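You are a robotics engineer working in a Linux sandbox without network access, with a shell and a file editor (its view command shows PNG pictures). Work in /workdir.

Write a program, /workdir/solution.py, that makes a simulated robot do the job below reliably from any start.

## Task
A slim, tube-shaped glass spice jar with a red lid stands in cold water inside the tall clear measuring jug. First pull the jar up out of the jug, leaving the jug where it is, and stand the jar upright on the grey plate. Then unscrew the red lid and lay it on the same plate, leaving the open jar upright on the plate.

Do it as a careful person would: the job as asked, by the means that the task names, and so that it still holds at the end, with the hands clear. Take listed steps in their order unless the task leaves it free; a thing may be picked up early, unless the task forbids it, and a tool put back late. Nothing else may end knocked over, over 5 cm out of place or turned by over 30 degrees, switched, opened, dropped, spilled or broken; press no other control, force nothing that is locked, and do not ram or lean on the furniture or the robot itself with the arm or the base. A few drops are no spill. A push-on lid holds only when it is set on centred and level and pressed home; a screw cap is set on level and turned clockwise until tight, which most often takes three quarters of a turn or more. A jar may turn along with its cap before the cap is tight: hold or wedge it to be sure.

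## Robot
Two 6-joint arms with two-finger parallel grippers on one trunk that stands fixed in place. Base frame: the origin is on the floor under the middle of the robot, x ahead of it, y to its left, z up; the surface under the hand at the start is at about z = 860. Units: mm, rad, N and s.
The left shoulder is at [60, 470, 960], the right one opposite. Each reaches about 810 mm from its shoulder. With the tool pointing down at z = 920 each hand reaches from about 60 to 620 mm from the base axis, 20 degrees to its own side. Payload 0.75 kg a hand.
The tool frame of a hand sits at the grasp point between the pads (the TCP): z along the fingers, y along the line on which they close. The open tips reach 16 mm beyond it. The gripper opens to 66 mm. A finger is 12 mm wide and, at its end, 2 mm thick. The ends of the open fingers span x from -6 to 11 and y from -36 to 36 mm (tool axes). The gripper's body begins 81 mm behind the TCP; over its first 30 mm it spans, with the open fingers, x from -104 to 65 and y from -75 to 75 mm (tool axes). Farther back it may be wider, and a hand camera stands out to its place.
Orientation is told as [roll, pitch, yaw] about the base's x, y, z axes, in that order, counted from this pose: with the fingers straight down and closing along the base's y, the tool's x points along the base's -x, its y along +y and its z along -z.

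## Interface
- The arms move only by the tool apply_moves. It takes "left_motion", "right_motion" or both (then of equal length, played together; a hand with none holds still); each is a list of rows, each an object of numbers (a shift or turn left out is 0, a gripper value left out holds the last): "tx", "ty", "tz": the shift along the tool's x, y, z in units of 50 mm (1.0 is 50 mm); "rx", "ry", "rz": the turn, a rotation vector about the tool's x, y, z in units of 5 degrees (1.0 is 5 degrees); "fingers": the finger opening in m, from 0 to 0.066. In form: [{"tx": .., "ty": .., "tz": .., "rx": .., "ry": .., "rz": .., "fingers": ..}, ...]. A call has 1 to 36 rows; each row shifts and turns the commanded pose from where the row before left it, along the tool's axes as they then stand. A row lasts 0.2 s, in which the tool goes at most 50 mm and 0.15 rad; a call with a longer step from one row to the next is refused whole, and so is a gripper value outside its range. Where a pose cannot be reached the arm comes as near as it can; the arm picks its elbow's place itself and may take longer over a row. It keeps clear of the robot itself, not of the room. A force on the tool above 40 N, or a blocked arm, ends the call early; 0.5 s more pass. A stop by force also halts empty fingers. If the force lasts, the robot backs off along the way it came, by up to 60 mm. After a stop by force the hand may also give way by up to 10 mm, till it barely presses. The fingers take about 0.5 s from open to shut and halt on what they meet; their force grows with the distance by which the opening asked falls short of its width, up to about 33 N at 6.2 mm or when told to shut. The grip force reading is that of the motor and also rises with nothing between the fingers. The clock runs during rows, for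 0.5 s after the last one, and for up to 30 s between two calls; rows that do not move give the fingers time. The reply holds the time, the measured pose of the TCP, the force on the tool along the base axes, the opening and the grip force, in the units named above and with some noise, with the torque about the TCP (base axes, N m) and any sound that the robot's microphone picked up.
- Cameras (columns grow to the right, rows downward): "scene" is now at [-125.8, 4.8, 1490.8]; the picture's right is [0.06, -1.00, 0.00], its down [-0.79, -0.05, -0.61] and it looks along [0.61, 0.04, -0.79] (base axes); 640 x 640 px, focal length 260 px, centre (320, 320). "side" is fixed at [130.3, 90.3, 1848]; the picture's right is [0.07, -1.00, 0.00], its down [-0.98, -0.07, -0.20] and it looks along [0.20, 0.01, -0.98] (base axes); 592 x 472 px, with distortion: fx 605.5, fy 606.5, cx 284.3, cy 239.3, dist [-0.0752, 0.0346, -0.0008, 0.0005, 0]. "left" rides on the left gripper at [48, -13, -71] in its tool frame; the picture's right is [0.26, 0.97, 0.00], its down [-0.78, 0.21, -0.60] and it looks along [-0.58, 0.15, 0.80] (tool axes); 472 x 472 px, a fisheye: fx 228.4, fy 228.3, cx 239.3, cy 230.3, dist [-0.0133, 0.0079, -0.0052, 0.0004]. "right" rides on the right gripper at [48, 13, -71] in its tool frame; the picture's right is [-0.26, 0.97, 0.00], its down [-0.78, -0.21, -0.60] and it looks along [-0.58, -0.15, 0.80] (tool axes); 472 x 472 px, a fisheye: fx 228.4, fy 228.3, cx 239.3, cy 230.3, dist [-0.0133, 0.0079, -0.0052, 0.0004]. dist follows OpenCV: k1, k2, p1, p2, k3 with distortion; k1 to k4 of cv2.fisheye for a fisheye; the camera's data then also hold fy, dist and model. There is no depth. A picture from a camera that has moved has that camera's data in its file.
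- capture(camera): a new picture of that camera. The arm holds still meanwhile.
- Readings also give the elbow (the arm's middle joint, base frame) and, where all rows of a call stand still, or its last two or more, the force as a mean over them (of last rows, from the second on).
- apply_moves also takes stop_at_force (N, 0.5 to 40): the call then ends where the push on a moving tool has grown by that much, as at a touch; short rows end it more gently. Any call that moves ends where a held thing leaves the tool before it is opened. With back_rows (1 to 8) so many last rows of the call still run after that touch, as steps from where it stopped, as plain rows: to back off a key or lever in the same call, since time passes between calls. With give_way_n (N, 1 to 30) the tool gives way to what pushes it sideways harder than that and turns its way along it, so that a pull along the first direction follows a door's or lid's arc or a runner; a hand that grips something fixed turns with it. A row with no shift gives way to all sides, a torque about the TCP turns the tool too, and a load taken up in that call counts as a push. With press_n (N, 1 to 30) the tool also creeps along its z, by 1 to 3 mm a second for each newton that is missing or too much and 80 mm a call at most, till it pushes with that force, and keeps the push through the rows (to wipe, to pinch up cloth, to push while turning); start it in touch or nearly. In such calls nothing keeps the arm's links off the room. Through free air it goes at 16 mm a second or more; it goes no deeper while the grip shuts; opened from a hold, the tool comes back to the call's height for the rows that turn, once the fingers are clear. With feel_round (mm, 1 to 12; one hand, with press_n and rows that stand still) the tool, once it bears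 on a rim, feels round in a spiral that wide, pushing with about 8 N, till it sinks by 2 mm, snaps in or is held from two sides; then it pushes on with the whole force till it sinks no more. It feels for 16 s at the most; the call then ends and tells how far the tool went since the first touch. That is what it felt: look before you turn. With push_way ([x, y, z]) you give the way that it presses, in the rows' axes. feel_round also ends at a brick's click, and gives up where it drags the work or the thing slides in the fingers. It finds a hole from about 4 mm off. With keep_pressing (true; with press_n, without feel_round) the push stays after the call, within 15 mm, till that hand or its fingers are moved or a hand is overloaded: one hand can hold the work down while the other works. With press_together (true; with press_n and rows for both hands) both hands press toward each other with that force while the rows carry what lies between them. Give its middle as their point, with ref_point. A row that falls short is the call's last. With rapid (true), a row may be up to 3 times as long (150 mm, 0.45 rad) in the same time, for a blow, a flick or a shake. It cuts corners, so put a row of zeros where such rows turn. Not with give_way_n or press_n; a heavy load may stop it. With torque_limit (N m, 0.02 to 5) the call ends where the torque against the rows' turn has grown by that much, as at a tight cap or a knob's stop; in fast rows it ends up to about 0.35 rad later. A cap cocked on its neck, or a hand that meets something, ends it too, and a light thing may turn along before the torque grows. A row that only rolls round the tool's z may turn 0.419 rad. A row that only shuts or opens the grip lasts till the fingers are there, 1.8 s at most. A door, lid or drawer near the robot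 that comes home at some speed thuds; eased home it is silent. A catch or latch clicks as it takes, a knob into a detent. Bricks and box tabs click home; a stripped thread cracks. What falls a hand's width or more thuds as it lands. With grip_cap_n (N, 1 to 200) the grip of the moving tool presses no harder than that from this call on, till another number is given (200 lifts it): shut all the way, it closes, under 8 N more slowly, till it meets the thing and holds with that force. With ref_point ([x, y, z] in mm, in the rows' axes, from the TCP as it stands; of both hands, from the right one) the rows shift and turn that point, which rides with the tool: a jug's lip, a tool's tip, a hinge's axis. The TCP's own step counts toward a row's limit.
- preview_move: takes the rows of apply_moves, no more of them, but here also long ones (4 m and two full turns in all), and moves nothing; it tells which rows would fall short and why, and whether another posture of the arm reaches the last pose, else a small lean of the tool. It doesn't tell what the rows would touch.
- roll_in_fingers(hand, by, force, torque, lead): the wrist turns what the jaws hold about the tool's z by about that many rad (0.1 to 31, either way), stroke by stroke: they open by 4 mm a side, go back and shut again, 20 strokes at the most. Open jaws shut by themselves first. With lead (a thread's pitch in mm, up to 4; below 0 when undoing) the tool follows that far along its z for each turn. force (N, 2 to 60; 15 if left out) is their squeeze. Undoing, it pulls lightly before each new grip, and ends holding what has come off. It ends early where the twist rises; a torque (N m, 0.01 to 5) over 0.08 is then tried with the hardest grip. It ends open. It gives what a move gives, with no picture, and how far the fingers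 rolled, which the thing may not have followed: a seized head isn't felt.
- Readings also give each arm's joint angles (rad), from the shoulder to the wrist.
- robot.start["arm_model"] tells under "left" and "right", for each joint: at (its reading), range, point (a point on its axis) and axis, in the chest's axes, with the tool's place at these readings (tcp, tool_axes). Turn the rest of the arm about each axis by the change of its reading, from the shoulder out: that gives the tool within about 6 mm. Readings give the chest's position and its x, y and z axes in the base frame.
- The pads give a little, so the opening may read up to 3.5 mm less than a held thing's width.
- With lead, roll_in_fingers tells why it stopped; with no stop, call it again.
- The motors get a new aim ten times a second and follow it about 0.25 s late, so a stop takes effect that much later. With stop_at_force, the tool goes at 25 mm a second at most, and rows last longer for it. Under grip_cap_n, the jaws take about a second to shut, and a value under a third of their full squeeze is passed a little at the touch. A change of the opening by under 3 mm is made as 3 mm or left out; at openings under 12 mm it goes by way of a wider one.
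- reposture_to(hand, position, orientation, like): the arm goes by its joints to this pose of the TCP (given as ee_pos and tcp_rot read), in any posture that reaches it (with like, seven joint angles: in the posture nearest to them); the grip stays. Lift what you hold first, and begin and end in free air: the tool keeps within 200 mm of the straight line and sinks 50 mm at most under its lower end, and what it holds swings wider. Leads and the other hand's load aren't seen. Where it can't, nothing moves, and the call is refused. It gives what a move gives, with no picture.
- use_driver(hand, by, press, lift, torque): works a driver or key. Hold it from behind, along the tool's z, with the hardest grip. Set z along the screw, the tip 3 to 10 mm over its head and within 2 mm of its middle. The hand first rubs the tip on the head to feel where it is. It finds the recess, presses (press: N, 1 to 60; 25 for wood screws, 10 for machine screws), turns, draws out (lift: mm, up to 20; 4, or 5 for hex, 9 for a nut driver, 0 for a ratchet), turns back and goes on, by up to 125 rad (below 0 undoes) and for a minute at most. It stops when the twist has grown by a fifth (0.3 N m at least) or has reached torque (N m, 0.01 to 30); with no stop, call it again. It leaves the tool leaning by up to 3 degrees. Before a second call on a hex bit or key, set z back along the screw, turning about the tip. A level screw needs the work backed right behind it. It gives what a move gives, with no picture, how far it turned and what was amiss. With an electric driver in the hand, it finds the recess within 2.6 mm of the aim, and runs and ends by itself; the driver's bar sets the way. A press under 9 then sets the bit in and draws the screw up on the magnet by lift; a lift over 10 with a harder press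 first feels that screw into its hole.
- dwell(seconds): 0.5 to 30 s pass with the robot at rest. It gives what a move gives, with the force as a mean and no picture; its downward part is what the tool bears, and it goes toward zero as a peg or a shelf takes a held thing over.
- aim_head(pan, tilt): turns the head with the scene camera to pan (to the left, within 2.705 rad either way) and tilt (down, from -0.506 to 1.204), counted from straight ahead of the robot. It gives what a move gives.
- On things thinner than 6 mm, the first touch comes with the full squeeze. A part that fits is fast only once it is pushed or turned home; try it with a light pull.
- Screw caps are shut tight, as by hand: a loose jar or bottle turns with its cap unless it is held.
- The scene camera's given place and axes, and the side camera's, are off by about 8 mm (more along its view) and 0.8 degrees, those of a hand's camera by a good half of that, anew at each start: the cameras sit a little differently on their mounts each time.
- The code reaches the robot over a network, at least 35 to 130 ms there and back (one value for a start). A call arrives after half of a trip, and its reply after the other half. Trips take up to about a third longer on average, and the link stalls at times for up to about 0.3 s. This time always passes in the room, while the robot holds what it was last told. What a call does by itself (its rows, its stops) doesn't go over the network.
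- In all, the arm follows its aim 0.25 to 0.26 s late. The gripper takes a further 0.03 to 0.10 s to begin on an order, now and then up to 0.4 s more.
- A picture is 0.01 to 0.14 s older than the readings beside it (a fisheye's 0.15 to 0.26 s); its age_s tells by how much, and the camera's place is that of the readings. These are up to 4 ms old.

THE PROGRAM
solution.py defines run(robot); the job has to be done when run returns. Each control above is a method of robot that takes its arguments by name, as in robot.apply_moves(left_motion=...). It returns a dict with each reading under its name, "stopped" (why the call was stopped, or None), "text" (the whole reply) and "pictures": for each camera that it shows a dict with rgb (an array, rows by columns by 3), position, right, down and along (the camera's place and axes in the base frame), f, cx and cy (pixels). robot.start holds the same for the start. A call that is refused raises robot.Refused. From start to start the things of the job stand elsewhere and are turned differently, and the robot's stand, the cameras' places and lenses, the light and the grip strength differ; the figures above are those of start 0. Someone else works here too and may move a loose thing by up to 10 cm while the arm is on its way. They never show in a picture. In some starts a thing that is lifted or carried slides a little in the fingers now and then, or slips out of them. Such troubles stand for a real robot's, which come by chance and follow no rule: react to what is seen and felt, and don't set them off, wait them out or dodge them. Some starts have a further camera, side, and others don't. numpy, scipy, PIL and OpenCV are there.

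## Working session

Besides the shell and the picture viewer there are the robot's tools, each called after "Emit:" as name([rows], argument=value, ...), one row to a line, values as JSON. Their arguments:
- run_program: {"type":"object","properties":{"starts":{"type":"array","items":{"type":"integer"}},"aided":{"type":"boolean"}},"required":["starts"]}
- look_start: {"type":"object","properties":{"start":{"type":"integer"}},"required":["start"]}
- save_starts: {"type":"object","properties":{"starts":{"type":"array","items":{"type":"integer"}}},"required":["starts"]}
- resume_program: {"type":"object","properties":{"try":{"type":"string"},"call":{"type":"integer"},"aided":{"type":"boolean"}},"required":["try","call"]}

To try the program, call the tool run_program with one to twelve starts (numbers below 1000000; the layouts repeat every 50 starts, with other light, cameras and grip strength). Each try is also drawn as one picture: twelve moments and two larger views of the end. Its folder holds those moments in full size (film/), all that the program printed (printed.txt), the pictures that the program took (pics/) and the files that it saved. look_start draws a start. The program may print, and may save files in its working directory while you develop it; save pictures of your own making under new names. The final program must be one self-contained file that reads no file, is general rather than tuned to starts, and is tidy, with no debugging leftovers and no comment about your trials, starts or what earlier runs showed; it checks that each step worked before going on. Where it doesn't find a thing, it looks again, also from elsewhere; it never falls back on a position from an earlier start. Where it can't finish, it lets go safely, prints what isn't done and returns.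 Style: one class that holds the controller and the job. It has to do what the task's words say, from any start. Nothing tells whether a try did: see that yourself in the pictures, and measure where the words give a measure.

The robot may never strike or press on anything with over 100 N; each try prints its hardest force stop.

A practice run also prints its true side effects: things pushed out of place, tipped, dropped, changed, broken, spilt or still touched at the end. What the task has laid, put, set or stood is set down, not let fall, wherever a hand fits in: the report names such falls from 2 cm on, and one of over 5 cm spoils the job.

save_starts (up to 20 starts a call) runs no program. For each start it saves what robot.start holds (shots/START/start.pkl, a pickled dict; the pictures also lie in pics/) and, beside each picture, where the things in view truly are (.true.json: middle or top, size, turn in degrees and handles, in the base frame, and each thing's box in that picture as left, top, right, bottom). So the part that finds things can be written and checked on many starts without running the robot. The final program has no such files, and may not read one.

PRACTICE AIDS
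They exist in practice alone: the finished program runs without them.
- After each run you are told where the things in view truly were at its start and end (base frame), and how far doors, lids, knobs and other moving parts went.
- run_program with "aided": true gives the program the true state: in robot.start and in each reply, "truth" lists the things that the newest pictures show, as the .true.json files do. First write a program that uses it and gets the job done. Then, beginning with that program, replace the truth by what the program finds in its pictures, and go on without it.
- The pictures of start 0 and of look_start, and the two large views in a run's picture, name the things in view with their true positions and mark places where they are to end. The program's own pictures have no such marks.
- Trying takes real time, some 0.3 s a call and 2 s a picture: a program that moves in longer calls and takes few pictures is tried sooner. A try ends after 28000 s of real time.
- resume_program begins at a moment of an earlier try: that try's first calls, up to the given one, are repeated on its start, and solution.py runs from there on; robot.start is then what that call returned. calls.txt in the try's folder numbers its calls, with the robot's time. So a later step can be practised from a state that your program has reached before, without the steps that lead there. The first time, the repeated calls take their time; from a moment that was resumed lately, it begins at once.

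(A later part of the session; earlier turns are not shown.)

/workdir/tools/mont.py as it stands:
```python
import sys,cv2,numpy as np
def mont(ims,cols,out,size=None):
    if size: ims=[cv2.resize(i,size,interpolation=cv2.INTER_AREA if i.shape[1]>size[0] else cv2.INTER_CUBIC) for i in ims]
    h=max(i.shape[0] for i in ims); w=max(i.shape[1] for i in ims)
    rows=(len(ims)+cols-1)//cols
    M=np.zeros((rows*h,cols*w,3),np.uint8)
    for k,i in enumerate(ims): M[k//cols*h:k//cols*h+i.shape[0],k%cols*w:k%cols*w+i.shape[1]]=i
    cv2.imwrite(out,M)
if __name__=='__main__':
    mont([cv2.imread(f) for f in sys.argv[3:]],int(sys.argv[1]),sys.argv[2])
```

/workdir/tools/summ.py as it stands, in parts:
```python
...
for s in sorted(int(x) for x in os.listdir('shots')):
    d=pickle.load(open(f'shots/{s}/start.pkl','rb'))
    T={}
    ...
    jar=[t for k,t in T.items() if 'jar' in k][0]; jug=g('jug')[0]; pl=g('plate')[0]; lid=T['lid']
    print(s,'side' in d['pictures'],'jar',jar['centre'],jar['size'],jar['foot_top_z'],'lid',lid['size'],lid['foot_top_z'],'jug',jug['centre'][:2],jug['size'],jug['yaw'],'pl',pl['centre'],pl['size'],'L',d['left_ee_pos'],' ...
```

View /workdir/out/m.png

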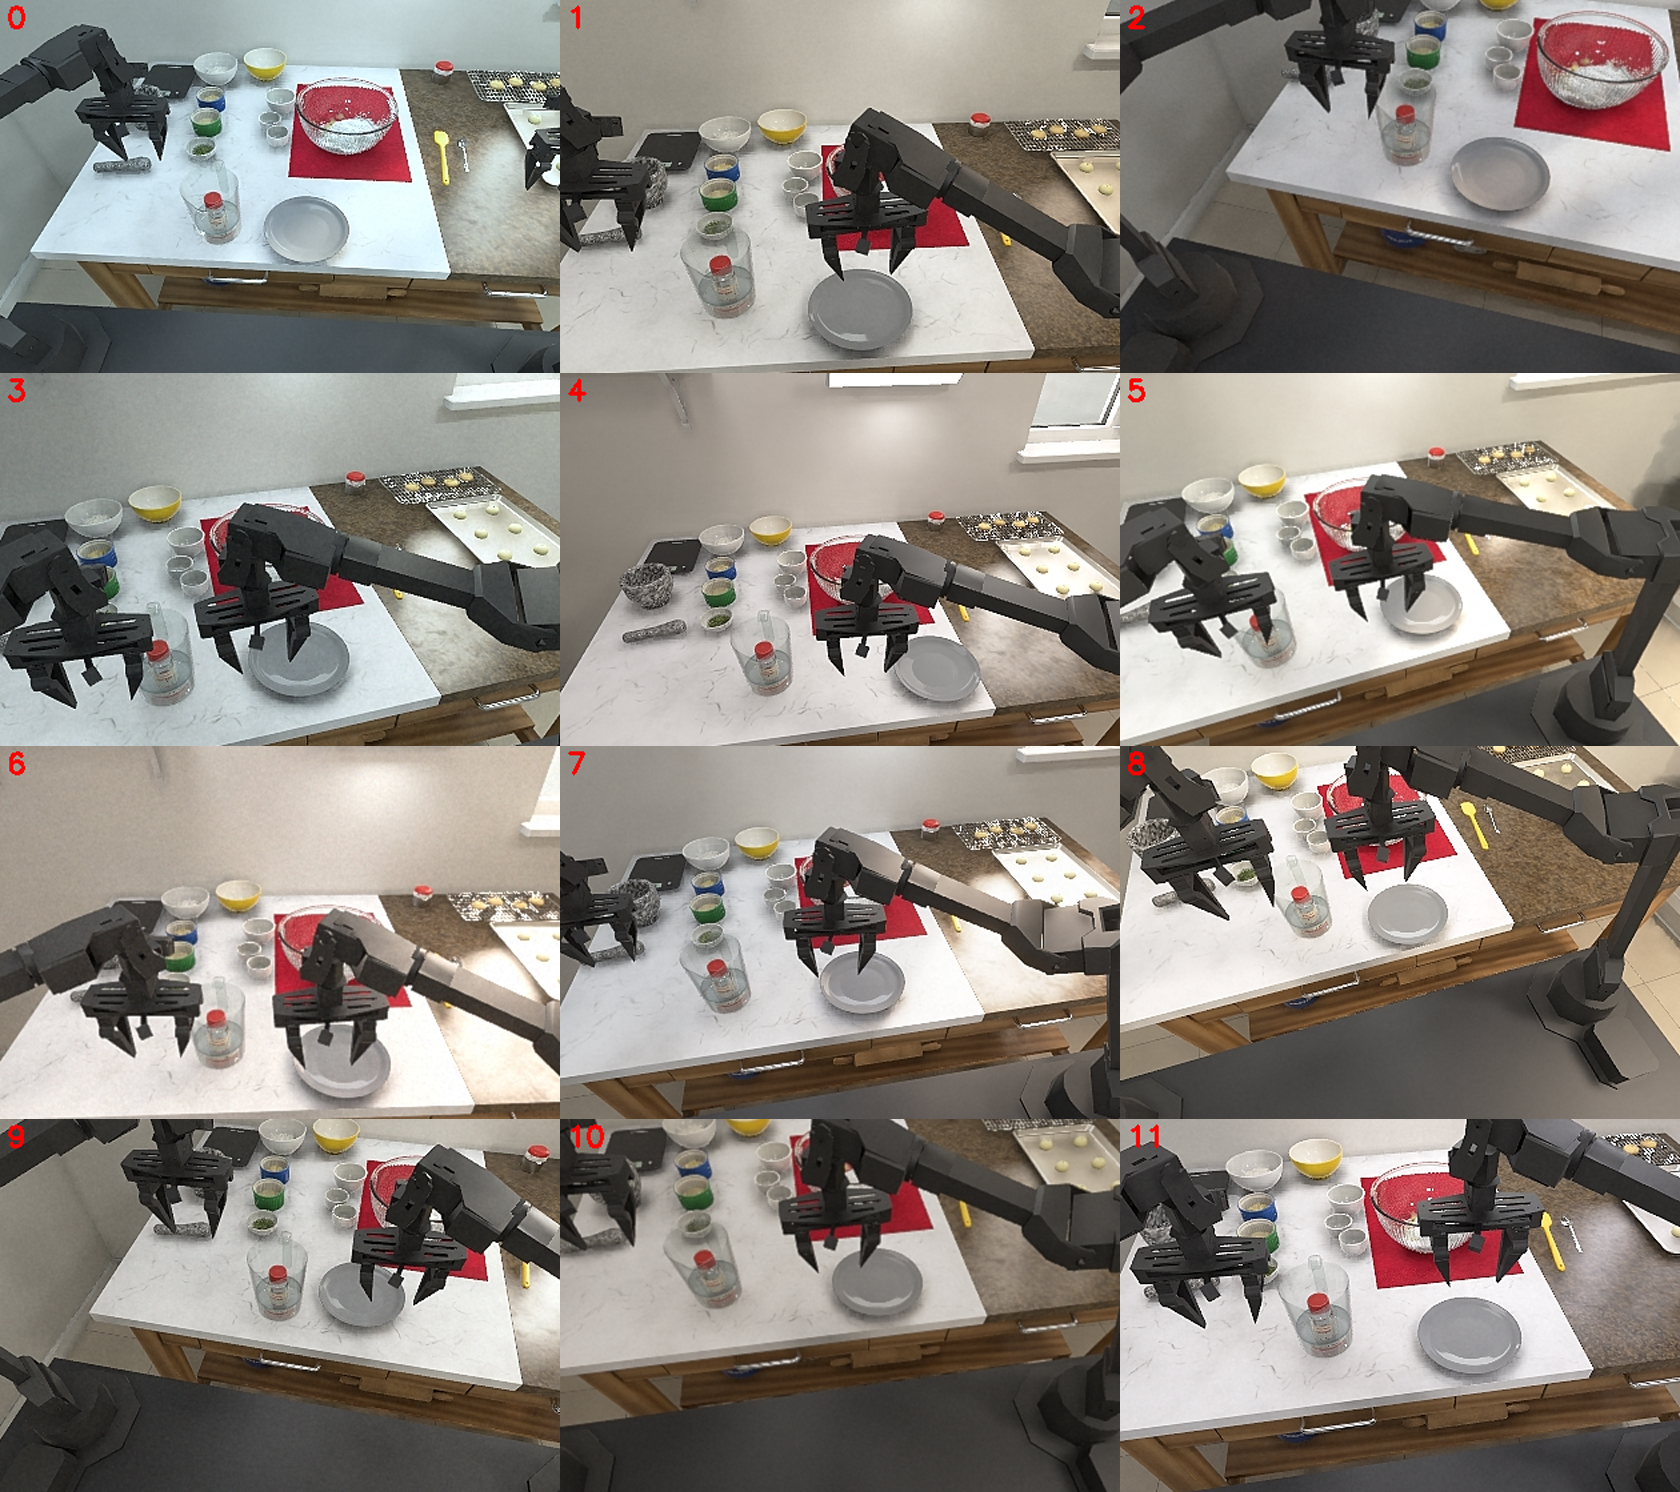

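```bash
cd /workdir; python3 - <<'E'
import sys; sys.path.insert(0,'tools')
from mont import *
import pickle
ims=[]
for s in [1,3,8,9]:
    d=pickle.load(open(f'shots/{s}/start.pkl','rb'))
    for c in ['left','right','side']:
        im=d['pictures'][c]['rgb'][:,:,::-1].copy()
        cv2.putText(im,str(s)+c,(5,20),0,0.7,(0,0,255),2)
        ims.append(im)
mont(ims,3,'out/m.png')
for s in range(40):
    d=pickle.load(open(f'shots/{s}/start.pkl','rb'))
    p=d['pictures']
    print(s,p['scene']['position'],p['scene']['f'],d['head pan, tilt'],p['side']['position'],p['side']['f'],p['left']['f'],p['left']['rgb'].shape,p['left'].get('model'), d['left_tcp_rot'],d['right_tcp_rot'])
E
```

```text
0 [-125.8    4.8 1490.8] 260.1 [0.059, 0.913] [ 130.3   90.3 1848. ] 605.5 228.4 (472, 472, 3) fisheye [0.003, 0.009, -0.002] [-0.004, 0.009, -0.004]
1 [-115.8   -7.1 1506.5] 319.4 [-0.079, 0.731] [1054.7  125.8 1349.4] 605.5 228.4 (472, 472, 3) fisheye [0.005, 0.007, -0.002] [-0.01, 0.005, 0.0]
2 [-132.3   19.8 1486.1] 303.1 [0.26, 0.972] [ 670.1  588.8 1370.5] 605.5 228.4 (472, 472, 3) fisheye [0.007, 0.009, -0.002] [-0.002, 0.011, 0.0]
3 [-118.2  -22.9 1506.9] 320.8 [-0.253, 0.726] [ 566.3 -285.9 1767.8] 464.2 228.4 (472, 472, 3) fisheye [0.009, 0.007, -0.002] [-0.011, 0.006, 0.0]
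4 [-115.1  -12.8 1509.1] 264.1 [-0.138, 0.703] [ -31.8  146.5 2018.5] 421.0 228.4 (472, 472, 3) fisheye [-0.025, 0.026, 0.0] [-0.011, 0.005, 0.0]
5 [-126.5  -27.8 1496.3] 268.3 [-0.333, 0.846] [ 498.6 -370.5 1799. ] 420.9 228.4 (472, 472, 3) fisheye [0.01, 0.005, 0.0] [-0.009, 0.002, 0.002]
6 [-112.7   -4.7 1512.5] 307.2 [-0.051, 0.667] [ 756.3 -238.7 2076.1] 605.5 228.4 (472, 472, 3) fisheye [0.009, 0.007, -0.002] [-0.01, 0.005, 0.002]
7 [-123.   -14.5 1496.3] 266.0 [-0.171, 0.846] [ 420.6  265.  1820.4] 605.5 228.4 (472, 472, 3) fisheye [0.005, 0.007, 0.0] [-0.01, 0.005, 0.0]
8 [-139.   -21.2 1479.9] 239.8 [-0.304, 1.056] [ 529.3 -239.5 1768.3] 493.9 228.4 (472, 472, 3) fisheye [0.011, 0.005, 0.0] [-0.01, 0.005, 0.002]
9 [-133.1   13.2 1483.7] 265.0 [0.175, 1.004] [ 439.3  261.9 1782.9] 605.5 228.4 (472, 472, 3) fisheye [0.007, 0.007, 0.0] [-0.01, 0.007, 0.0]
10 [-133.2  -11.5 1483.3] 274.8 [-0.154, 1.009] [ 340.5 -127.8 1853.4] 498.7 228.4 (472, 472, 3) fisheye [0.005, 0.009, -0.002] [-0.012, 0.007, 0.002]
11 [-125.7  -13.2 1492.2] 314.0 [-0.161, 0.895] [ 301.2  662.6 1307.2] 605.5 228.4 (472, 472, 3) fisheye [0.009, 0.005, 0.0] [-0.007, 0.005, 0.002]
12 [-129.1    4.7 1486.9] 272.5 [0.059, 0.962] [ 406.6  696.1 1318.4] 605.5 228.4 (472, 472, 3) fisheye [0.007, 0.009, -0.002] [-0.012, 0.005, 0.0]
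13 [-121.3  -13.5 1498.5] 279.4 [-0.157, 0.82] [ 468.3  669.  1287.1] 605.5 228.4 (472, 472, 3) fisheye [0.011, 0.007, -0.002] [-0.011, 0.004, 0.0]
14 [-111.2    9.9 1516.8] 272.9 [0.103, 0.621] [ 844.2 -199.1 2145.7] 605.5 228.4 (472, 472, 3) fisheye [0.007, 0.007, 0.0] [0.002, 0.011, -0.002]
15 [-122.8  -31.4 1503.5] 247.3 [-0.358, 0.764] [ 674.4 -710.2 1452.1] 478.6 228.4 (472, 472, 3) fisheye [-0.026, 0.026, 0.002] [-0.009, 0.007, 0.002]
16 [-1.1680e+02  6.0000e-01  1.5042e+03] 284.6 [0.007, 0.757] [ 590.5 -324.7 2077.3] 605.5 228.4 (472, 472, 3) fisheye [0.009, 0.007, -0.002] [-0.01, 0.007, 0.002]
17 [-1.2210e+02 -1.4000e+00  1.4957e+03] 268.6 [-0.017, 0.853] [ 457.1  266.2 1835.1] 605.5 228.4 (472, 472, 3) fisheye [0.002, 0.007, -0.002] [-0.011, 0.005, 0.002]
18 [-117.4  -25.1 1509.6] 299.7 [-0.274, 0.698] [ 593.6 -230.9 1777.3] 444.0 228.4 (472, 472, 3) fisheye [0.01, 0.007, -0.002] [-0.011, 0.005, 0.0]
19 [-123.5  -25.9 1499.6] 258.7 [-0.302, 0.808] [ 424.4  221.6 2164.4] 605.5 228.4 (472, 472, 3) fisheye [0.007, 0.005, -0.002] [-0.009, 0.007, 0.004]
20 [-118.4    5.6 1501.8] 270.6 [0.063, 0.784] [ 581.  -110.8 1792.8] 467.6 228.4 (472, 472, 3) fisheye [0.009, 0.005, 0.0] [-0.01, 0.007, 0.002]
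21 [-121.6  -22.9 1501.2] 278.2 [-0.262, 0.791] [ 167.6  -91.  1810.8] 605.5 228.4 (472, 472, 3) fisheye [0.012, 0.007, -0.002] [-0.011, 0.005, 0.002]
22 [-114.1   -9.8 1510.3] 241.1 [-0.105, 0.689] [ 211.1  256.3 1751.8] 605.5 228.4 (472, 472, 3) fisheye [0.009, 0.005, 0.0] [-0.012, 0.006, 0.0]Traceback (most recent call last):
  File "<stdin>", line 15, in <module>
KeyError: 'head pan, tilt'
```

View /workdir/out/m.png

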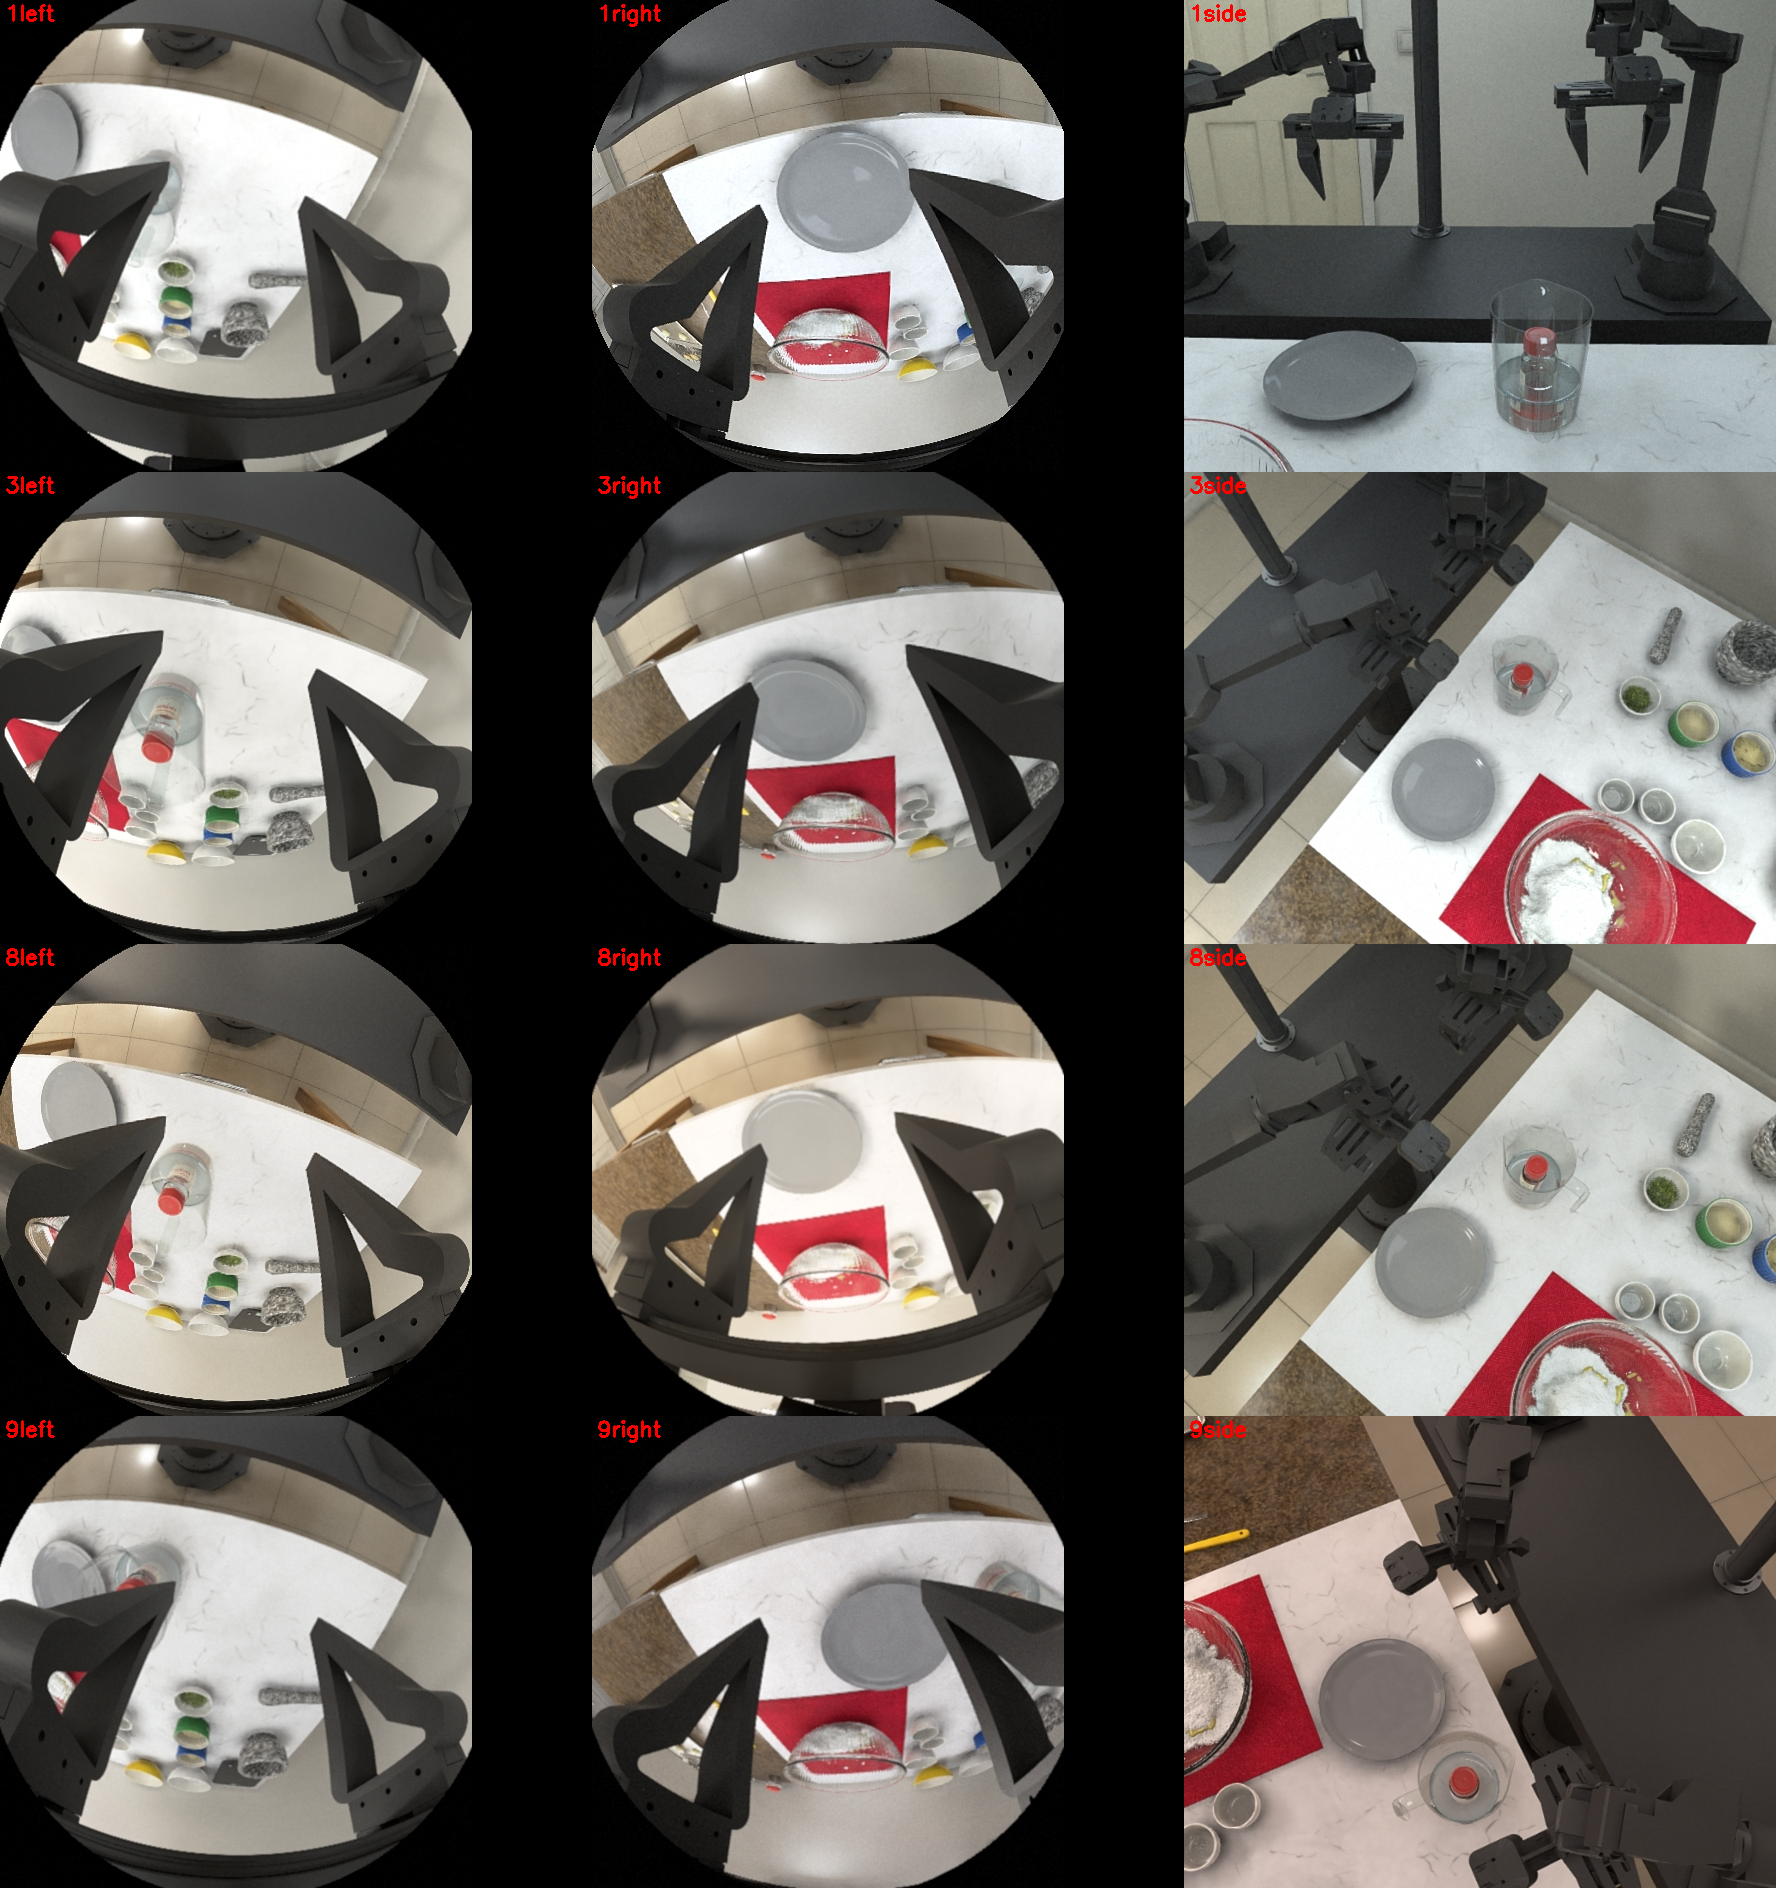

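```bash
cd /workdir; python3 - <<'E'
import sys; sys.path.insert(0,'tools')
from mont import *
import pickle
np.set_printoptions(suppress=True,precision=2)
for s in range(22,40):
    d=pickle.load(open(f'shots/{s}/start.pkl','rb'))
    p=d['pictures']
    print(s,list(p),p['scene']['position'],p['scene']['along'],p['scene']['f'],p['scene']['rgb'].shape,p['scene'].get('model'),d.get('head pan, tilt'),p['left']['f'],p['left']['rgb'].shape,p['left'].get('model'),d['chest position'])
print(pickle.load(open(f'shots/23/start.pkl','rb'))['text'])
d=pickle.load(open(f'shots/1/start.pkl','rb'))
im=d['pictures']['side']['rgb'][:,:,::-1]
a=cv2.resize(im[260:460,270:470],None,fx=4,fy=4,interpolation=cv2.INTER_CUBIC)
b=cv2.resize(im[0:220,60:260],(727,800),interpolation=cv2.INTER_CUBIC)
b=(255*(b/255.)**0.6).astype(np.uint8)
cv2.imwrite('out/m.png',np.hstack([a,b]))
E
```

```text
22 ['scene', 'right', 'left', 'side'] [-114.1   -9.8 1510.3] [ 0.77 -0.08 -0.64] 241.1 (640, 640, 3) None [-0.105, 0.689] 228.4 (472, 472, 3) fisheye [0.2, 0.0, 960.1]
23 ['scene', 'right', 'left', 'side'] [ 506.7  152.9 1738.1] [-0.26 -0.3  -0.92] 877.5 (640, 640, 3) None None 228.4 (472, 472, 3) fisheye [-0.1, 0.2, 959.9]
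24 ['scene', 'right', 'left', 'side'] [-137.    -4.1 1478.8] [ 0.48 -0.03 -0.88] 261.6 (640, 640, 3) None [-0.059, 1.072] 228.4 (472, 472, 3) fisheye [0.0, 0.1, 959.8]
25 ['scene', 'right', 'left', 'side'] [-116.9   16.7 1506.7] [ 0.73  0.14 -0.67] 321.1 (640, 640, 3) None [0.183, 0.73] 228.4 (472, 472, 3) fisheye [0.0, 0.1, 959.8]
26 ['scene', 'right', 'left', 'side'] [-127.     4.1 1489.4] [ 0.6   0.03 -0.8 ] 258.9 (640, 640, 3) None [0.051, 0.93] 228.4 (472, 472, 3) fisheye [-0.1, -0.0, 960.1]
27 ['scene', 'right', 'left', 'side'] [-133.5  -21.4 1485.3] [ 0.53 -0.16 -0.83] 299.6 (640, 640, 3) None [-0.283, 0.983] 228.4 (472, 472, 3) fisheye [0.1, 0.2, 960.1]
28 ['scene', 'right', 'left', 'side'] [-121.5   -3.9 1496.7] [ 0.67 -0.03 -0.75] 250.7 (640, 640, 3) None [-0.045, 0.841] 228.4 (472, 472, 3) fisheye [-0.1, -0.1, 960.0]
29 ['scene', 'right', 'left', 'side'] [-113.2    6.1 1511.5] [ 0.78  0.05 -0.63] 251.4 (640, 640, 3) None [0.066, 0.677] 228.4 (472, 472, 3) fisheye [-0.1, 0.0, 960.0]
30 ['scene', 'right', 'left', 'side'] [-128.7    1.  1487.3] [ 0.58  0.01 -0.82] 265.8 (640, 640, 3) None [0.012, 0.956] 228.4 (472, 472, 3) fisheye [-0.0, 0.0, 960.0]
31 ['scene', 'right', 'left', 'side'] [-123.2   -4.5 1494.4] [ 0.64 -0.04 -0.76] 279.1 (640, 640, 3) None [-0.054, 0.869] 228.4 (472, 472, 3) fisheye [-0.2, -0.1, 960.1]
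32 ['scene', 'right', 'left', 'side'] [-130.4  -21.6 1488.8] [ 0.57 -0.16 -0.81] 297.9 (640, 640, 3) None [-0.276, 0.937] 228.4 (472, 472, 3) fisheye [0.1, 0.2, 960.0]
33 ['scene', 'right', 'left', 'side'] [-125.2   12.6 1492.8] [ 0.62  0.1  -0.78] 275.1 (640, 640, 3) None [0.154, 0.888] 228.4 (472, 472, 3) fisheye [0.1, -0.1, 959.9]
34 ['scene', 'right', 'left', 'side'] [-122.2    3.5 1495.7] [ 0.66  0.03 -0.75] 328.0 (640, 640, 3) None [0.042, 0.853] 228.4 (472, 472, 3) fisheye [-0.1, -0.0, 960.0]
35 ['scene', 'right', 'left', 'side'] [-117.1  -16.9 1506.4] [ 0.73 -0.14 -0.67] 287.0 (640, 640, 3) None [-0.185, 0.733] 228.4 (472, 472, 3) fisheye [-0.0, -0.1, 960.0]
36 ['scene', 'right', 'left', 'side'] [-121.   -23.2 1502.2] [ 0.69 -0.19 -0.7 ] 330.4 (640, 640, 3) None [-0.264, 0.778] 228.4 (472, 472, 3) fisheye [-0.0, -0.0, 960.1]
37 ['scene', 'right', 'left', 'side'] [-118.9    2.2 1500.6] [ 0.7   0.02 -0.72] 284.8 (640, 640, 3) None [0.024, 0.798] 228.4 (472, 472, 3) fisheye [0.0, 0.1, 960.0]
38 ['scene', 'right', 'left', 'side'] [-124.8  -25.5 1497.5] [ 0.64 -0.2  -0.74] 277.8 (640, 640, 3) None [-0.3, 0.833] 228.4 (472, 472, 3) fisheye [-0.1, 0.1, 960.0]
39 ['scene', 'right', 'left', 'side'] [-135.5  -18.9 1482.5] [ 0.51 -0.13 -0.85] 288.2 (640, 640, 3) None [-0.258, 1.019] 228.4 (472, 472, 3) fisheye [-0.1, 0.1, 960.0]
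time: 0.0
left_ee_pos: [264.1, 119.0, 1070.8]
left_tcp_rot: [0.01, 0.007, -0.002]
left_contact_force: [-0.2, 0.2, 0.6]
left_ft_torque: [-0.01, -0.03, -0.01]
left_opening: 66.0
left_gripper_force: 0.0
left_joint angles: [1.044, 0.171, 0.0, 1.318, 0.002, 1.667, 1.04]
left_elbow: [115.0, 374.8, 1246.0]
right_ee_pos: [272.9, -97.6, 1071.1]
right_tcp_rot: [-0.009, 0.004, 0.0]
right_contact_force: [-1.0, -0.4, -0.2]
right_ft_torque: [0.02, 0.02, -0.01]
right_opening: 66.0
right_gripper_force: 0.0
right_joint angles: [1.052, 0.255, 0.0, 1.197, -0.002, 1.698, 1.051]
right_elbow: [126.0, -354.1, 1234.9]
chest position: [-0.1, 0.2, 959.9]
chest axes: [[1.0, -0.0002, 0.0], [0.0002, 1.0, 0.0], [0.0, 0.0, 1.0]]
```

View /workdir/out/m.png

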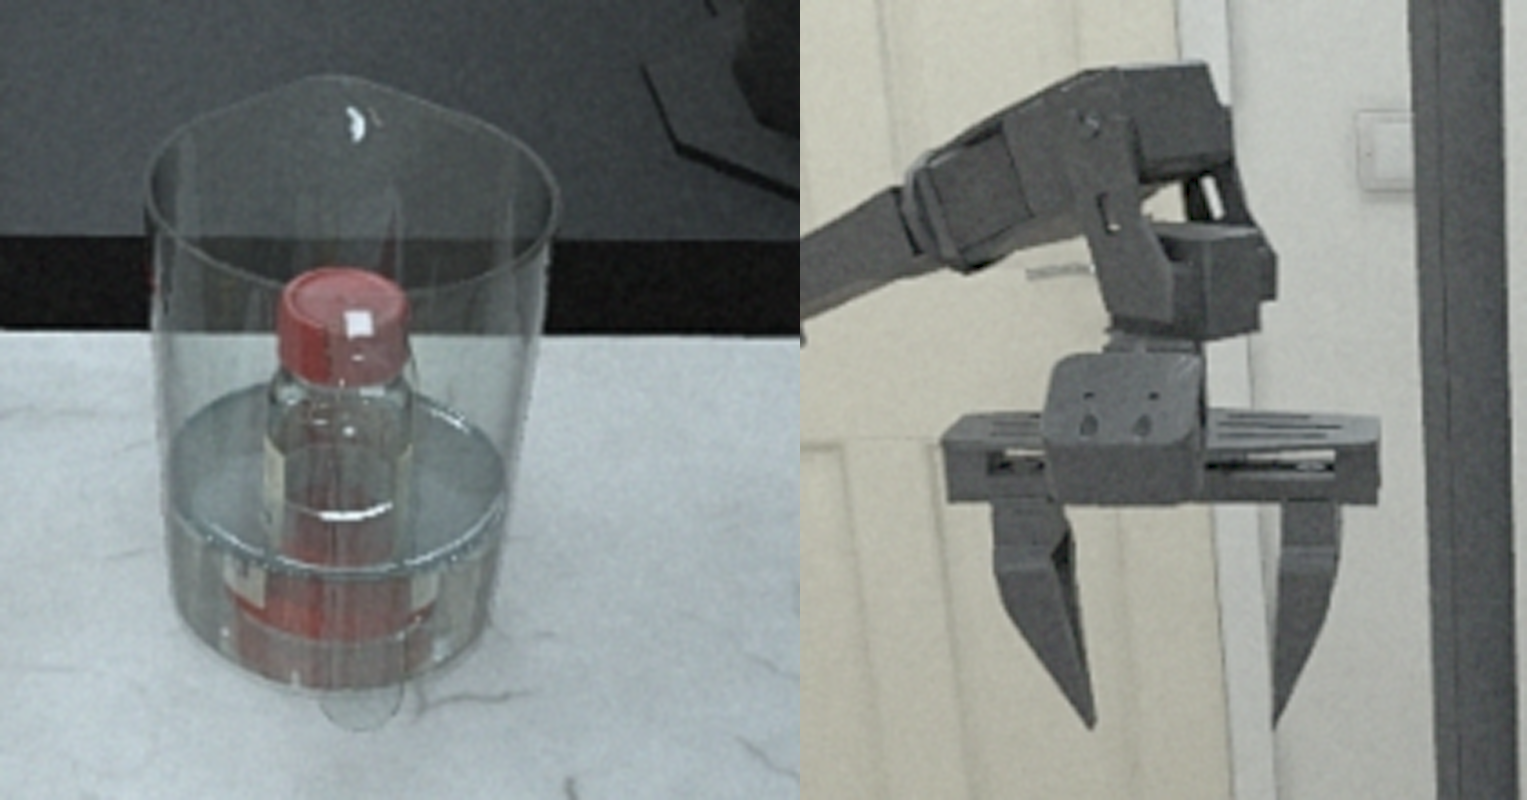

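```bash
cd /workdir; cat > solution.py <<'E'
import numpy as np, time
np.set_printoptions(suppress=True,precision=2)
def run(robot):
    r=robot.start
    print([a for a in dir(robot) if not a.startswith('__')])
    def show(tag,r):
        print(tag,r['time'],r['left_ee_pos'],r['left_tcp_rot'],r['left_contact_force'],r['left_opening'],r['stopped'],list(r.get('pictures',{})))
    show('start',r)
    t=time.time()
    r=robot.apply_moves(left_motion=[{'tz':-0.5},{'tz':-0.5}]); show('up50',r); print(r['text'],list(r),time.time()-t)
    for i in range(3):
        t=time.time()
        r=robot.apply_moves(left_motion=[{}]); show('zero',r); print(time.time()-t)
    for i in range(4):
        r=robot.apply_moves(left_motion=[{'ty':0.04}]); show('y+2',r)
    for i in range(4):
        r=robot.apply_moves(left_motion=[{'ty':-0.04}]); show('y-2',r)
    for i in range(4):
        r=robot.apply_moves(left_motion=[{'tz':0.04}]); show('z-2',r)
    for i in range(4):
        r=robot.apply_moves(left_motion=[{'tz':-0.04}]); show('z+2',r)
    for i in range(4):
        r=robot.apply_moves(left_motion=[{'tx':0.04}]); show('x-2',r)
    for i in range(4):
        r=robot.apply_moves(left_motion=[{'tx':-0.04}]); show('x+2',r)
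    r=robot.dwell(seconds=1); show('dwell',r)
    t=time.time()
    r=robot.capture(camera='left'); print(r['text'],list(r),time.time()-t)
    r=robot.preview_move(left_motion=[{'tx':-2},{'tx':-2},{'tx':-2}]); print(r)
    r=robot.preview_move(left_motion=[{'tx':-0.2}]); print(r)
    for o in (0.05,0.03,0.0):
        r=robot.apply_moves(left_motion=[{'fingers':o}]); show('f',r); print(r['left_gripper_force'])
        r=robot.capture(camera='left')
    r=robot.aim_head(pan=0.0,tilt=0.9); print(r['text'])
    r=robot.reposture_to(hand='left',position=[300,200,1150],orientation=[0,-0.5,-0.5]); show('rep',r); print(r['text'])
E
```

```text
(no output)
```

Emit:
run_program(starts=[0])

```text
start 0: the program ran to its end; ended at 30 s after 40 calls; force stops 0; side effects: none; picture: runs/003_start0/film.png
truly, at the start (base frame, mm): saffron jar middle [381.0, 200.0, 914.0], turned -90.0 degrees; side plate middle [384.0, -5.0, 870.0], turned 97.0 degrees; lid middle [381.0, 200.0, 958.0], turned -90.0 degrees; measuring jug middle [396.0, 200.0, 932.0], turned 0.0 degrees; pestle middle [571.0, 500.0, 879.0], turned -82.0 degrees; linen drawer middle [513.0, -520.0, 742.0], slid to 0.0 (shut 0.0, open 340.0); dish of chopped pistachios middle [650.0, 300.0, 875.0], turned -90.0 degrees; spatula middle [680.0, -385.0, 864.0], turned -8.0 degrees; teaspoon middle [690.0, -445.0, 867.0], turned -5.0 degrees; nankhatai round middle [650.0, -705.0, 873.0], turned 10.0 degrees; utensil drawer middle [513.0, 160.0, 742.0], slid to 0.0 (shut 0.0, open 340.0); ramekin of semolina middle [770.0, 310.0, 883.0], turned -90.0 degrees; pinch bowl middle [713.0, 89.0, 881.0], turned -90.0 degrees
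truly, at the end (base frame, mm): saffron jar middle [381.0, 200.0, 914.0], turned -90.0 degrees; side plate middle [384.0, -5.0, 870.0], turned 97.0 degrees; lid middle [381.0, 200.0, 958.0], turned -90.0 degrees; measuring jug middle [396.0, 200.0, 932.0], turned 0.0 degrees; linen drawer middle [513.0, -520.0, 742.0], slid to 0.0 (shut 0.0, open 340.0); spatula middle [680.0, -385.0, 864.0], turned -8.0 degrees; teaspoon middle [690.0, -445.0, 867.0], turned -5.0 degrees; nankhatai round middle [650.0, -705.0, 873.0], turned 10.0 degrees; utensil drawer middle [513.0, 160.0, 742.0], slid to 0.0 (shut 0.0, open 340.0)
truly, parts that move: linen drawer slides from 0 (shut) to 340 (open) mm: 0 at the start, 0 to 0 on the way, 0 at the end; utensil drawer slides from 0 (shut) to 340 (open) mm: 0 at the start, 0 to 0 on the way, 0 at the end
.5] [0.002, 0.005, -0.002] [-13.0, 3.9, -11.3] 66.0 None []
dwell 23.6 [393.4, 321.8, 1122.8] [0.002, 0.003, -0.002] [-12.2, 4.3, -9.9] 66.0 None []
taken ['stopped', 'text', 'taken', 'pictures'] 1.2106940746307373
{'stopped': None, 'text': 'left hand would fall short: row 2, 3 (row 2: joint 5 at its end (1 is at the shoulder); short by 75.0 mm and 0.0 rad; no clear posture reaches the last pose from here)', 'left hand would fall short': 'row 2, 3 (row 2: joint 5 at its end (1 is at the shoulder); short by 75.0 mm and 0.0 rad; no clear posture reaches the last pose from here)', 'pictures': {}}
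{'stopped': None, 'text': 'every row is in reach', 'every row is in reach': '', 'pictures': {}}
f 24.9 [393.5, 322.9, 1123.2] [0.002, 0.005, 0.0] [-13.3, 4.5, -11.4] 50.2 None []
0.1
f 25.9 [393.3, 323.0, 1123.6] [0.0, 0.007, 0.0] [-12.4, 5.3, -11.0] 30.0 None []
0.0
f 27.0 [393.4, 322.9, 1123.7] [-0.002, 0.007, 0.0] [-10.1, 3.2, -6.6] 0.0 None []
26.0
time: 28.2
left_ee_pos: [393.5, 323.0, 1123.8]
left_tcp_rot: [-0.002, 0.007, 0.0]
left_contact_force: [-9.2, 3.2, -5.8]
left_ft_torque: [0.03, -0.18, 0.02]
left_opening: 0.0
left_gripper_force: 25.5
left_joint angles: [0.414, 0.045, 0.0, 1.3, 0.003, 1.801, 0.414]
left_elbow: [127.1, 440.9, 1257.2]
right_ee_pos: [396.4, -470.9, 1036.9]
right_tcp_rot: [-0.002, 0.007, -0.004]
right_contact_force: [1.4, 0.2, 0.0]
right_ft_torque: [-0.02, -0.12, 0.0]
right_opening: 66.0
right_gripper_force: 0.0
right_joint angles: [0.0, -0.068, 0.0, 1.728, -0.002, 1.491, 0.002]
right_elbow: [98.9, -470.1, 1263.1]
chest position: [0.1, -0.0, 959.8]
chest axes: [[1.0, 0.0, 0.0], [0.0, 1.0, 0.0], [0.0, 0.0, 1.0]]
head pan, tilt: [0.0, 0.901]
rep 29.6 [303.3, 197.2, 1139.8] [0.012, -0.467, -0.503] [8.6, -10.7, 8.7] 0.0 None []
time: 29.6
left_ee_pos: [303.3, 197.2, 1139.8]
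left_tcp_rot: [0.012, -0.467, -0.503]
left_contact_force: [8.6, -10.7, 8.7]
left_ft_torque: [0.2, 0.25, 0.02]
left_opening: 0.0
left_gripper_force: 26.1
left_joint angles: [0.956, -0.236, 0.0, 1.63, -0.216, 1.332, 0.464]
left_elbow: [52.9, 480.1, 1265.9]
right_ee_pos: [396.3, -470.9, 1037.0]
right_tcp_rot: [-0.002, 0.007, -0.004]
right_contact_force: [0.9, 1.2, 0.2]
right_ft_torque: [0.03, -0.11, -0.04]
right_opening: 66.0
right_gripper_force: 0.0
right_joint angles: [0.0, -0.068, 0.0, 1.728, -0.002, 1.491, 0.002]
right_elbow: [98.9, -470.1, 1263.1]
chest position: [0.1, -0.0, 959.8]
chest axes: [[1.0, 0.0, 0.0], [0.0, 1.0, 0.0], [0.0, 0.0, 1.0]]
head pan, tilt: [0.0, 0.901]
```

```bash
cd /workdir; ls runs/003_start0 runs/003_start0/*/; grep -v '^\(left\|right\|chest\|head\)' runs/003_start0/printed.txt | head -50 | cut -c1-600; head -5 runs/003_start0/calls.txt
```

```text
runs/003_start0:
calls.txt
film
film.png
pics
printed.txt
solution.py

runs/003_start0/film/:
00_0s.png
01_6s.png
02_6s.png
03_11s.png
04_11s.png
05_17s.png
06_17s.png
07_22s.png
08_22s.png
09_28s.png
10_28s.png
11_30s.png

runs/003_start0/pics/:
000_left.json
000_left.png
000_right.json
000_right.png
000_scene.json
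000_scene.png
000_side.json
000_side.png
034_left.json
034_left.png
038_left.json
038_left.png
040_left.json
040_left.png
042_left.json
042_left.png
['Refused', '_answer', '_n', 'start']
start 0.0 [395.2, 322.2, 1071.5] [0.003, 0.009, -0.002] [0.5, -0.2, 0.5] 66.0 None ['scene', 'right', 'left', 'side']
up50 1.0 [393.7, 323.0, 1122.0] [0.0, 0.002, -0.002] [-12.9, 5.1, -9.6] 66.0 None []
time: 1.0
zero 1.7 [393.5, 323.1, 1122.9] [0.0, 0.002, -0.002] [-13.1, 5.8, -9.7] 66.0 None []
1.7336311340332031
zero 2.5 [393.6, 323.1, 1123.0] [0.0, 0.002, -0.002] [-12.3, 5.4, -10.0] 66.0 None []
1.3741881847381592
zero 3.3 [393.7, 323.1, 1123.2] [0.0, 0.002, -0.002] [-11.7, 4.5, -8.8] 66.0 None []
1.625507116317749
y+2 4.0 [394.5, 324.0, 1123.4] [0.0, 0.002, -0.002] [-6.6, 1.2, -4.3] 66.0 None []
y+2 4.8 [395.1, 325.8, 1123.3] [0.0, 0.002, -0.002] [-2.3, -0.1, 0.8] 66.0 None []
y+2 5.6 [395.8, 327.3, 1123.5] [0.0, 0.002, -0.002] [2.0, -1.6, 3.2] 66.0 None []
y+2 6.4 [396.1, 328.3, 1123.2] [0.0, 0.002, -0.002] [1.7, -2.3, 2.0] 66.0 None []
y-2 7.2 [396.2, 328.5, 1123.2] [0.0, 0.002, -0.002] [-2.1, -0.2, -1.3] 66.0 None []
y-2 7.9 [396.0, 328.3, 1123.2] [0.0, 0.003, 0.0] [-5.6, 4.1, -5.6] 66.0 None []
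y-2 8.7 [395.0, 325.8, 1123.3] [0.0, 0.003, -0.002] [-5.3, 2.4, -4.3] 66.0 None []
y-2 9.5 [394.4, 324.2, 1124.0] [0.0, 0.002, -0.002] [-14.0, 7.3, -10.8] 66.0 None []
z-2 10.3 [394.5, 323.4, 1123.9] [0.0, 0.0, -0.002] [-0.3, 1.9, 3.0] 66.0 None []
z-2 11.1 [395.1, 323.4, 1122.1] [0.0, 0.0, -0.002] [3.8, -2.0, 7.9] 66.0 None []
z-2 11.8 [395.2, 322.8, 1119.3] [0.0, 0.002, -0.002] [5.1, -1.2, 8.3] 66.0 None []
z-2 12.6 [395.5, 322.7, 1117.2] [0.0, 0.002, -0.002] [5.5, 0.0, 7.0] 66.0 None []
z+2 13.4 [395.4, 322.7, 1117.1] [0.0, 0.002, -0.002] [-2.9, 1.3, -2.1] 66.0 None []
z+2 14.2 [394.4, 323.2, 1117.6] [0.002, 0.007, -0.002] [-10.6, 5.3, -9.4] 66.0 None []
z+2 14.9 [394.4, 322.9, 1120.1] [0.002, 0.005, -0.002] [-11.5, 5.6, -10.8] 66.0 None []
z+2 15.8 [394.1, 323.3, 1122.4] [0.002, 0.004, -0.002] [-13.6, 7.1, -10.4] 66.0 None []
x-2 16.6 [394.2, 323.0, 1123.4] [0.002, 0.004, -0.002] [-4.1, 2.0, -2.8] 66.0 None []
x-2 17.4 [394.1, 322.9, 1123.4] [0.002, 0.004, -0.002] [8.0, -1.6, 6.6] 66.0 None []
x-2 18.2 [392.3, 322.5, 1120.3] [0.005, 0.012, 0.0] [11.2, -4.2, 7.9] 66.0 None []
x-2 18.9 [391.0, 322.0, 1118.6] [0.007, 0.018, 0.0] [13.7, -5.0, 8.7] 66.0 None []
x+2 19.7 [390.7, 322.0, 1117.5] [0.009, 0.021, 0.0] [6.7, -3.1, 2.3] 66.0 None []
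x+2 20.5 [390.8, 322.0, 1117.8] [0.009, 0.019, 0.0] [-6.2, 3.1, -8.7] 66.0 None []
x+2 21.3 [392.1, 322.3, 1120.1] [0.006, 0.012, -0.002] [-8.7, 3.5, -9.4] 66.0 None []
x+2 22.1 [393.2, 321.8, 1122.5] [0.002, 0.005, -0.002] [-13.0, 3.9, -11.3] 66.0 None []
dwell 23.6 [393.4, 321.8, 1122.8] [0.002, 0.003, -0.002] [-12.2, 4.3, -9.9] 66.0 None []
taken ['stopped', 'text', 'taken', 'pictures'] 1.2106940746307373
{'stopped': None, 'text': 'left hand would fall short: row 2, 3 (row 2: joint 5 at its end (1 is at the shoulder); short by 75.0 mm and 0.0 rad; no clear posture reaches the last pose from here)', 'left hand would fall short': 'row 2, 3 (row 2: joint 5 at its end (1 is at the shoulder); short by 75.0 mm and 0.0 rad; no clear posture reaches the last pose from here)', 'pictures': {}}
{'stopped': None, 'text': 'every row is in reach', 'every row is in reach': '', 'pictures': {}}
f 24.9 [393.5, 322.9, 1123.2] [0.002, 0.005, 0.0] [-13.3, 4.5, -11.4] 50.2 None []
0.1
f 25.9 [393.3, 323.0, 1123.6] [0.0, 0.007, 0.0] [-12.4, 5.3, -11.0] 30.0 None []
0.0
f 27.0 [393.4, 322.9, 1123.7] [-0.002, 0.007, 0.0] [-10.1, 3.2, -6.6] 0.0 None []
26.0
time: 28.2
rep 29.6 [303.3, 197.2, 1139.8] [0.012, -0.467, -0.503] [8.6, -10.7, 8.7] 0.0 None []
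time: 29.6
1 1.0 s apply_moves
2 1.7 s apply_moves
3 2.5 s apply_moves
4 3.3 s apply_moves
5 4.0 s apply_moves
```

```bash
cd /workdir; cat > tools/cam.py <<'E'
import numpy as np, cv2, json, pickle, glob
np.set_printoptions(suppress=True,precision=2,linewidth=200)
class Cam:
    def __init__(s,p):
        s.rgb=p.get('rgb'); s.pos=np.array(p['position'],float)
        R=np.array([p['right'],p['down'],p['along']],float).T
        u,_,vt=np.linalg.svd(R); s.R=u@vt
        s.f=np.array([p['f'],p.get('fy',p['f'])]); s.c=np.array([p['cx'],p['cy']])
        s.model=p.get('model'); s.d=np.array(p.get('dist',[0]*5),float)
    def pc(s,X):
        X=np.atleast_2d(X)
        if s.model=='fisheye':
            r=np.hypot(X[:,0],X[:,1])+1e-9; t=np.arctan2(r,X[:,2]); k=s.d
            td=t*(1+k[0]*t**2+k[1]*t**4+k[2]*t**6+k[3]*t**8)
            return X[:,:2]*(td/r)[:,None]*s.f+s.c
        x=X[:,:2]/X[:,2:]; r2=(x**2).sum(1); k=s.d
        g=1+k[0]*r2+k[1]*r2**2+k[4]*r2**3
        xd=np.c_[x[:,0]*g+2*k[2]*x[:,0]*x[:,1]+k[3]*(r2+2*x[:,0]**2),x[:,1]*g+k[2]*(r2+2*x[:,1]**2)+2*k[3]*x[:,0]*x[:,1]]
        return xd*s.f+s.c
    def proj(s,P): return s.pc((np.atleast_2d(P)-s.pos)@s.R)
    def rc(s,uv):
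        x=(np.atleast_2d(uv)-s.c)/s.f
        if s.model=='fisheye':
            td=np.hypot(*x.T)+1e-9; t=td.copy(); k=s.d
            for _ in range(8): t=td/(1+k[0]*t**2+k[1]*t**4+k[2]*t**6+k[3]*t**8)
            return np.c_[x*(np.sin(t)/td)[:,None],np.cos(t)]
        y=x.copy()
        for _ in range(10): y+=x-(s.pc(np.c_[y,np.ones(len(y))])-s.c)/s.f
        v=np.c_[y,np.ones(len(y))]; return v/np.linalg.norm(v,axis=1)[:,None]
    def rays(s,uv): return s.rc(uv)@s.R.T
    def onz(s,uv,z):
        v=s.rays(uv); return s.pos+v*((z-s.pos[2])/v[:,2])[:,None]
def load(path):
    p=json.load(open(path+'.json')); p['rgb']=cv2.imread(path+'.png')[:,:,::-1].copy(); return p
def truth(s):
    T={}
    for f in glob.glob(f'/workdir/shots/{s}/pics/*.true.json'):
        for t in json.load(open(f))['things']: T[t['name']]=t
    return T
def start(s): return pickle.load(open(f'/workdir/shots/{s}/start.pkl','rb'))
def circ(c,r,z,n=60):
    a=np.linspace(0,2*np.pi,n); return np.c_[c[0]+r*np.cos(a),c[1]+r*np.sin(a),np.full(n,z)]
def poly(im,uv,col,k=1):
    cv2.polylines(im,[np.round(((uv+.5)*k-.5)*16).astype(np.int32)],False,col,1,cv2.LINE_AA,4)
E
python3 - <<'E'
import sys; sys.path.insert(0,'tools')
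from cam import *; from mont import mont
ims=[]
for s,c in [(3,'left'),(8,'left'),(21,'left'),(1,'right'),(8,'right'),(9,'right'),(23,'left'),(35,'left'),(23,'scene')]:
    d=start(s);T=truth(s); cam=Cam(d['pictures'][c]); im=cam.rgb[:,:,::-1].copy()
    j=T['lid']['centre']; p=T['side plate']['centre']
    for P in (circ(j,19.5,967),circ(j,19.5,949),circ(j,60,1005),circ(p,100,880)): poly(im,cam.proj(P),(0,255,0))
    ims.append(cv2.resize(im,(472,472)))
mont(ims,3,'out/m.png')
E
```

```text
(no output)
```

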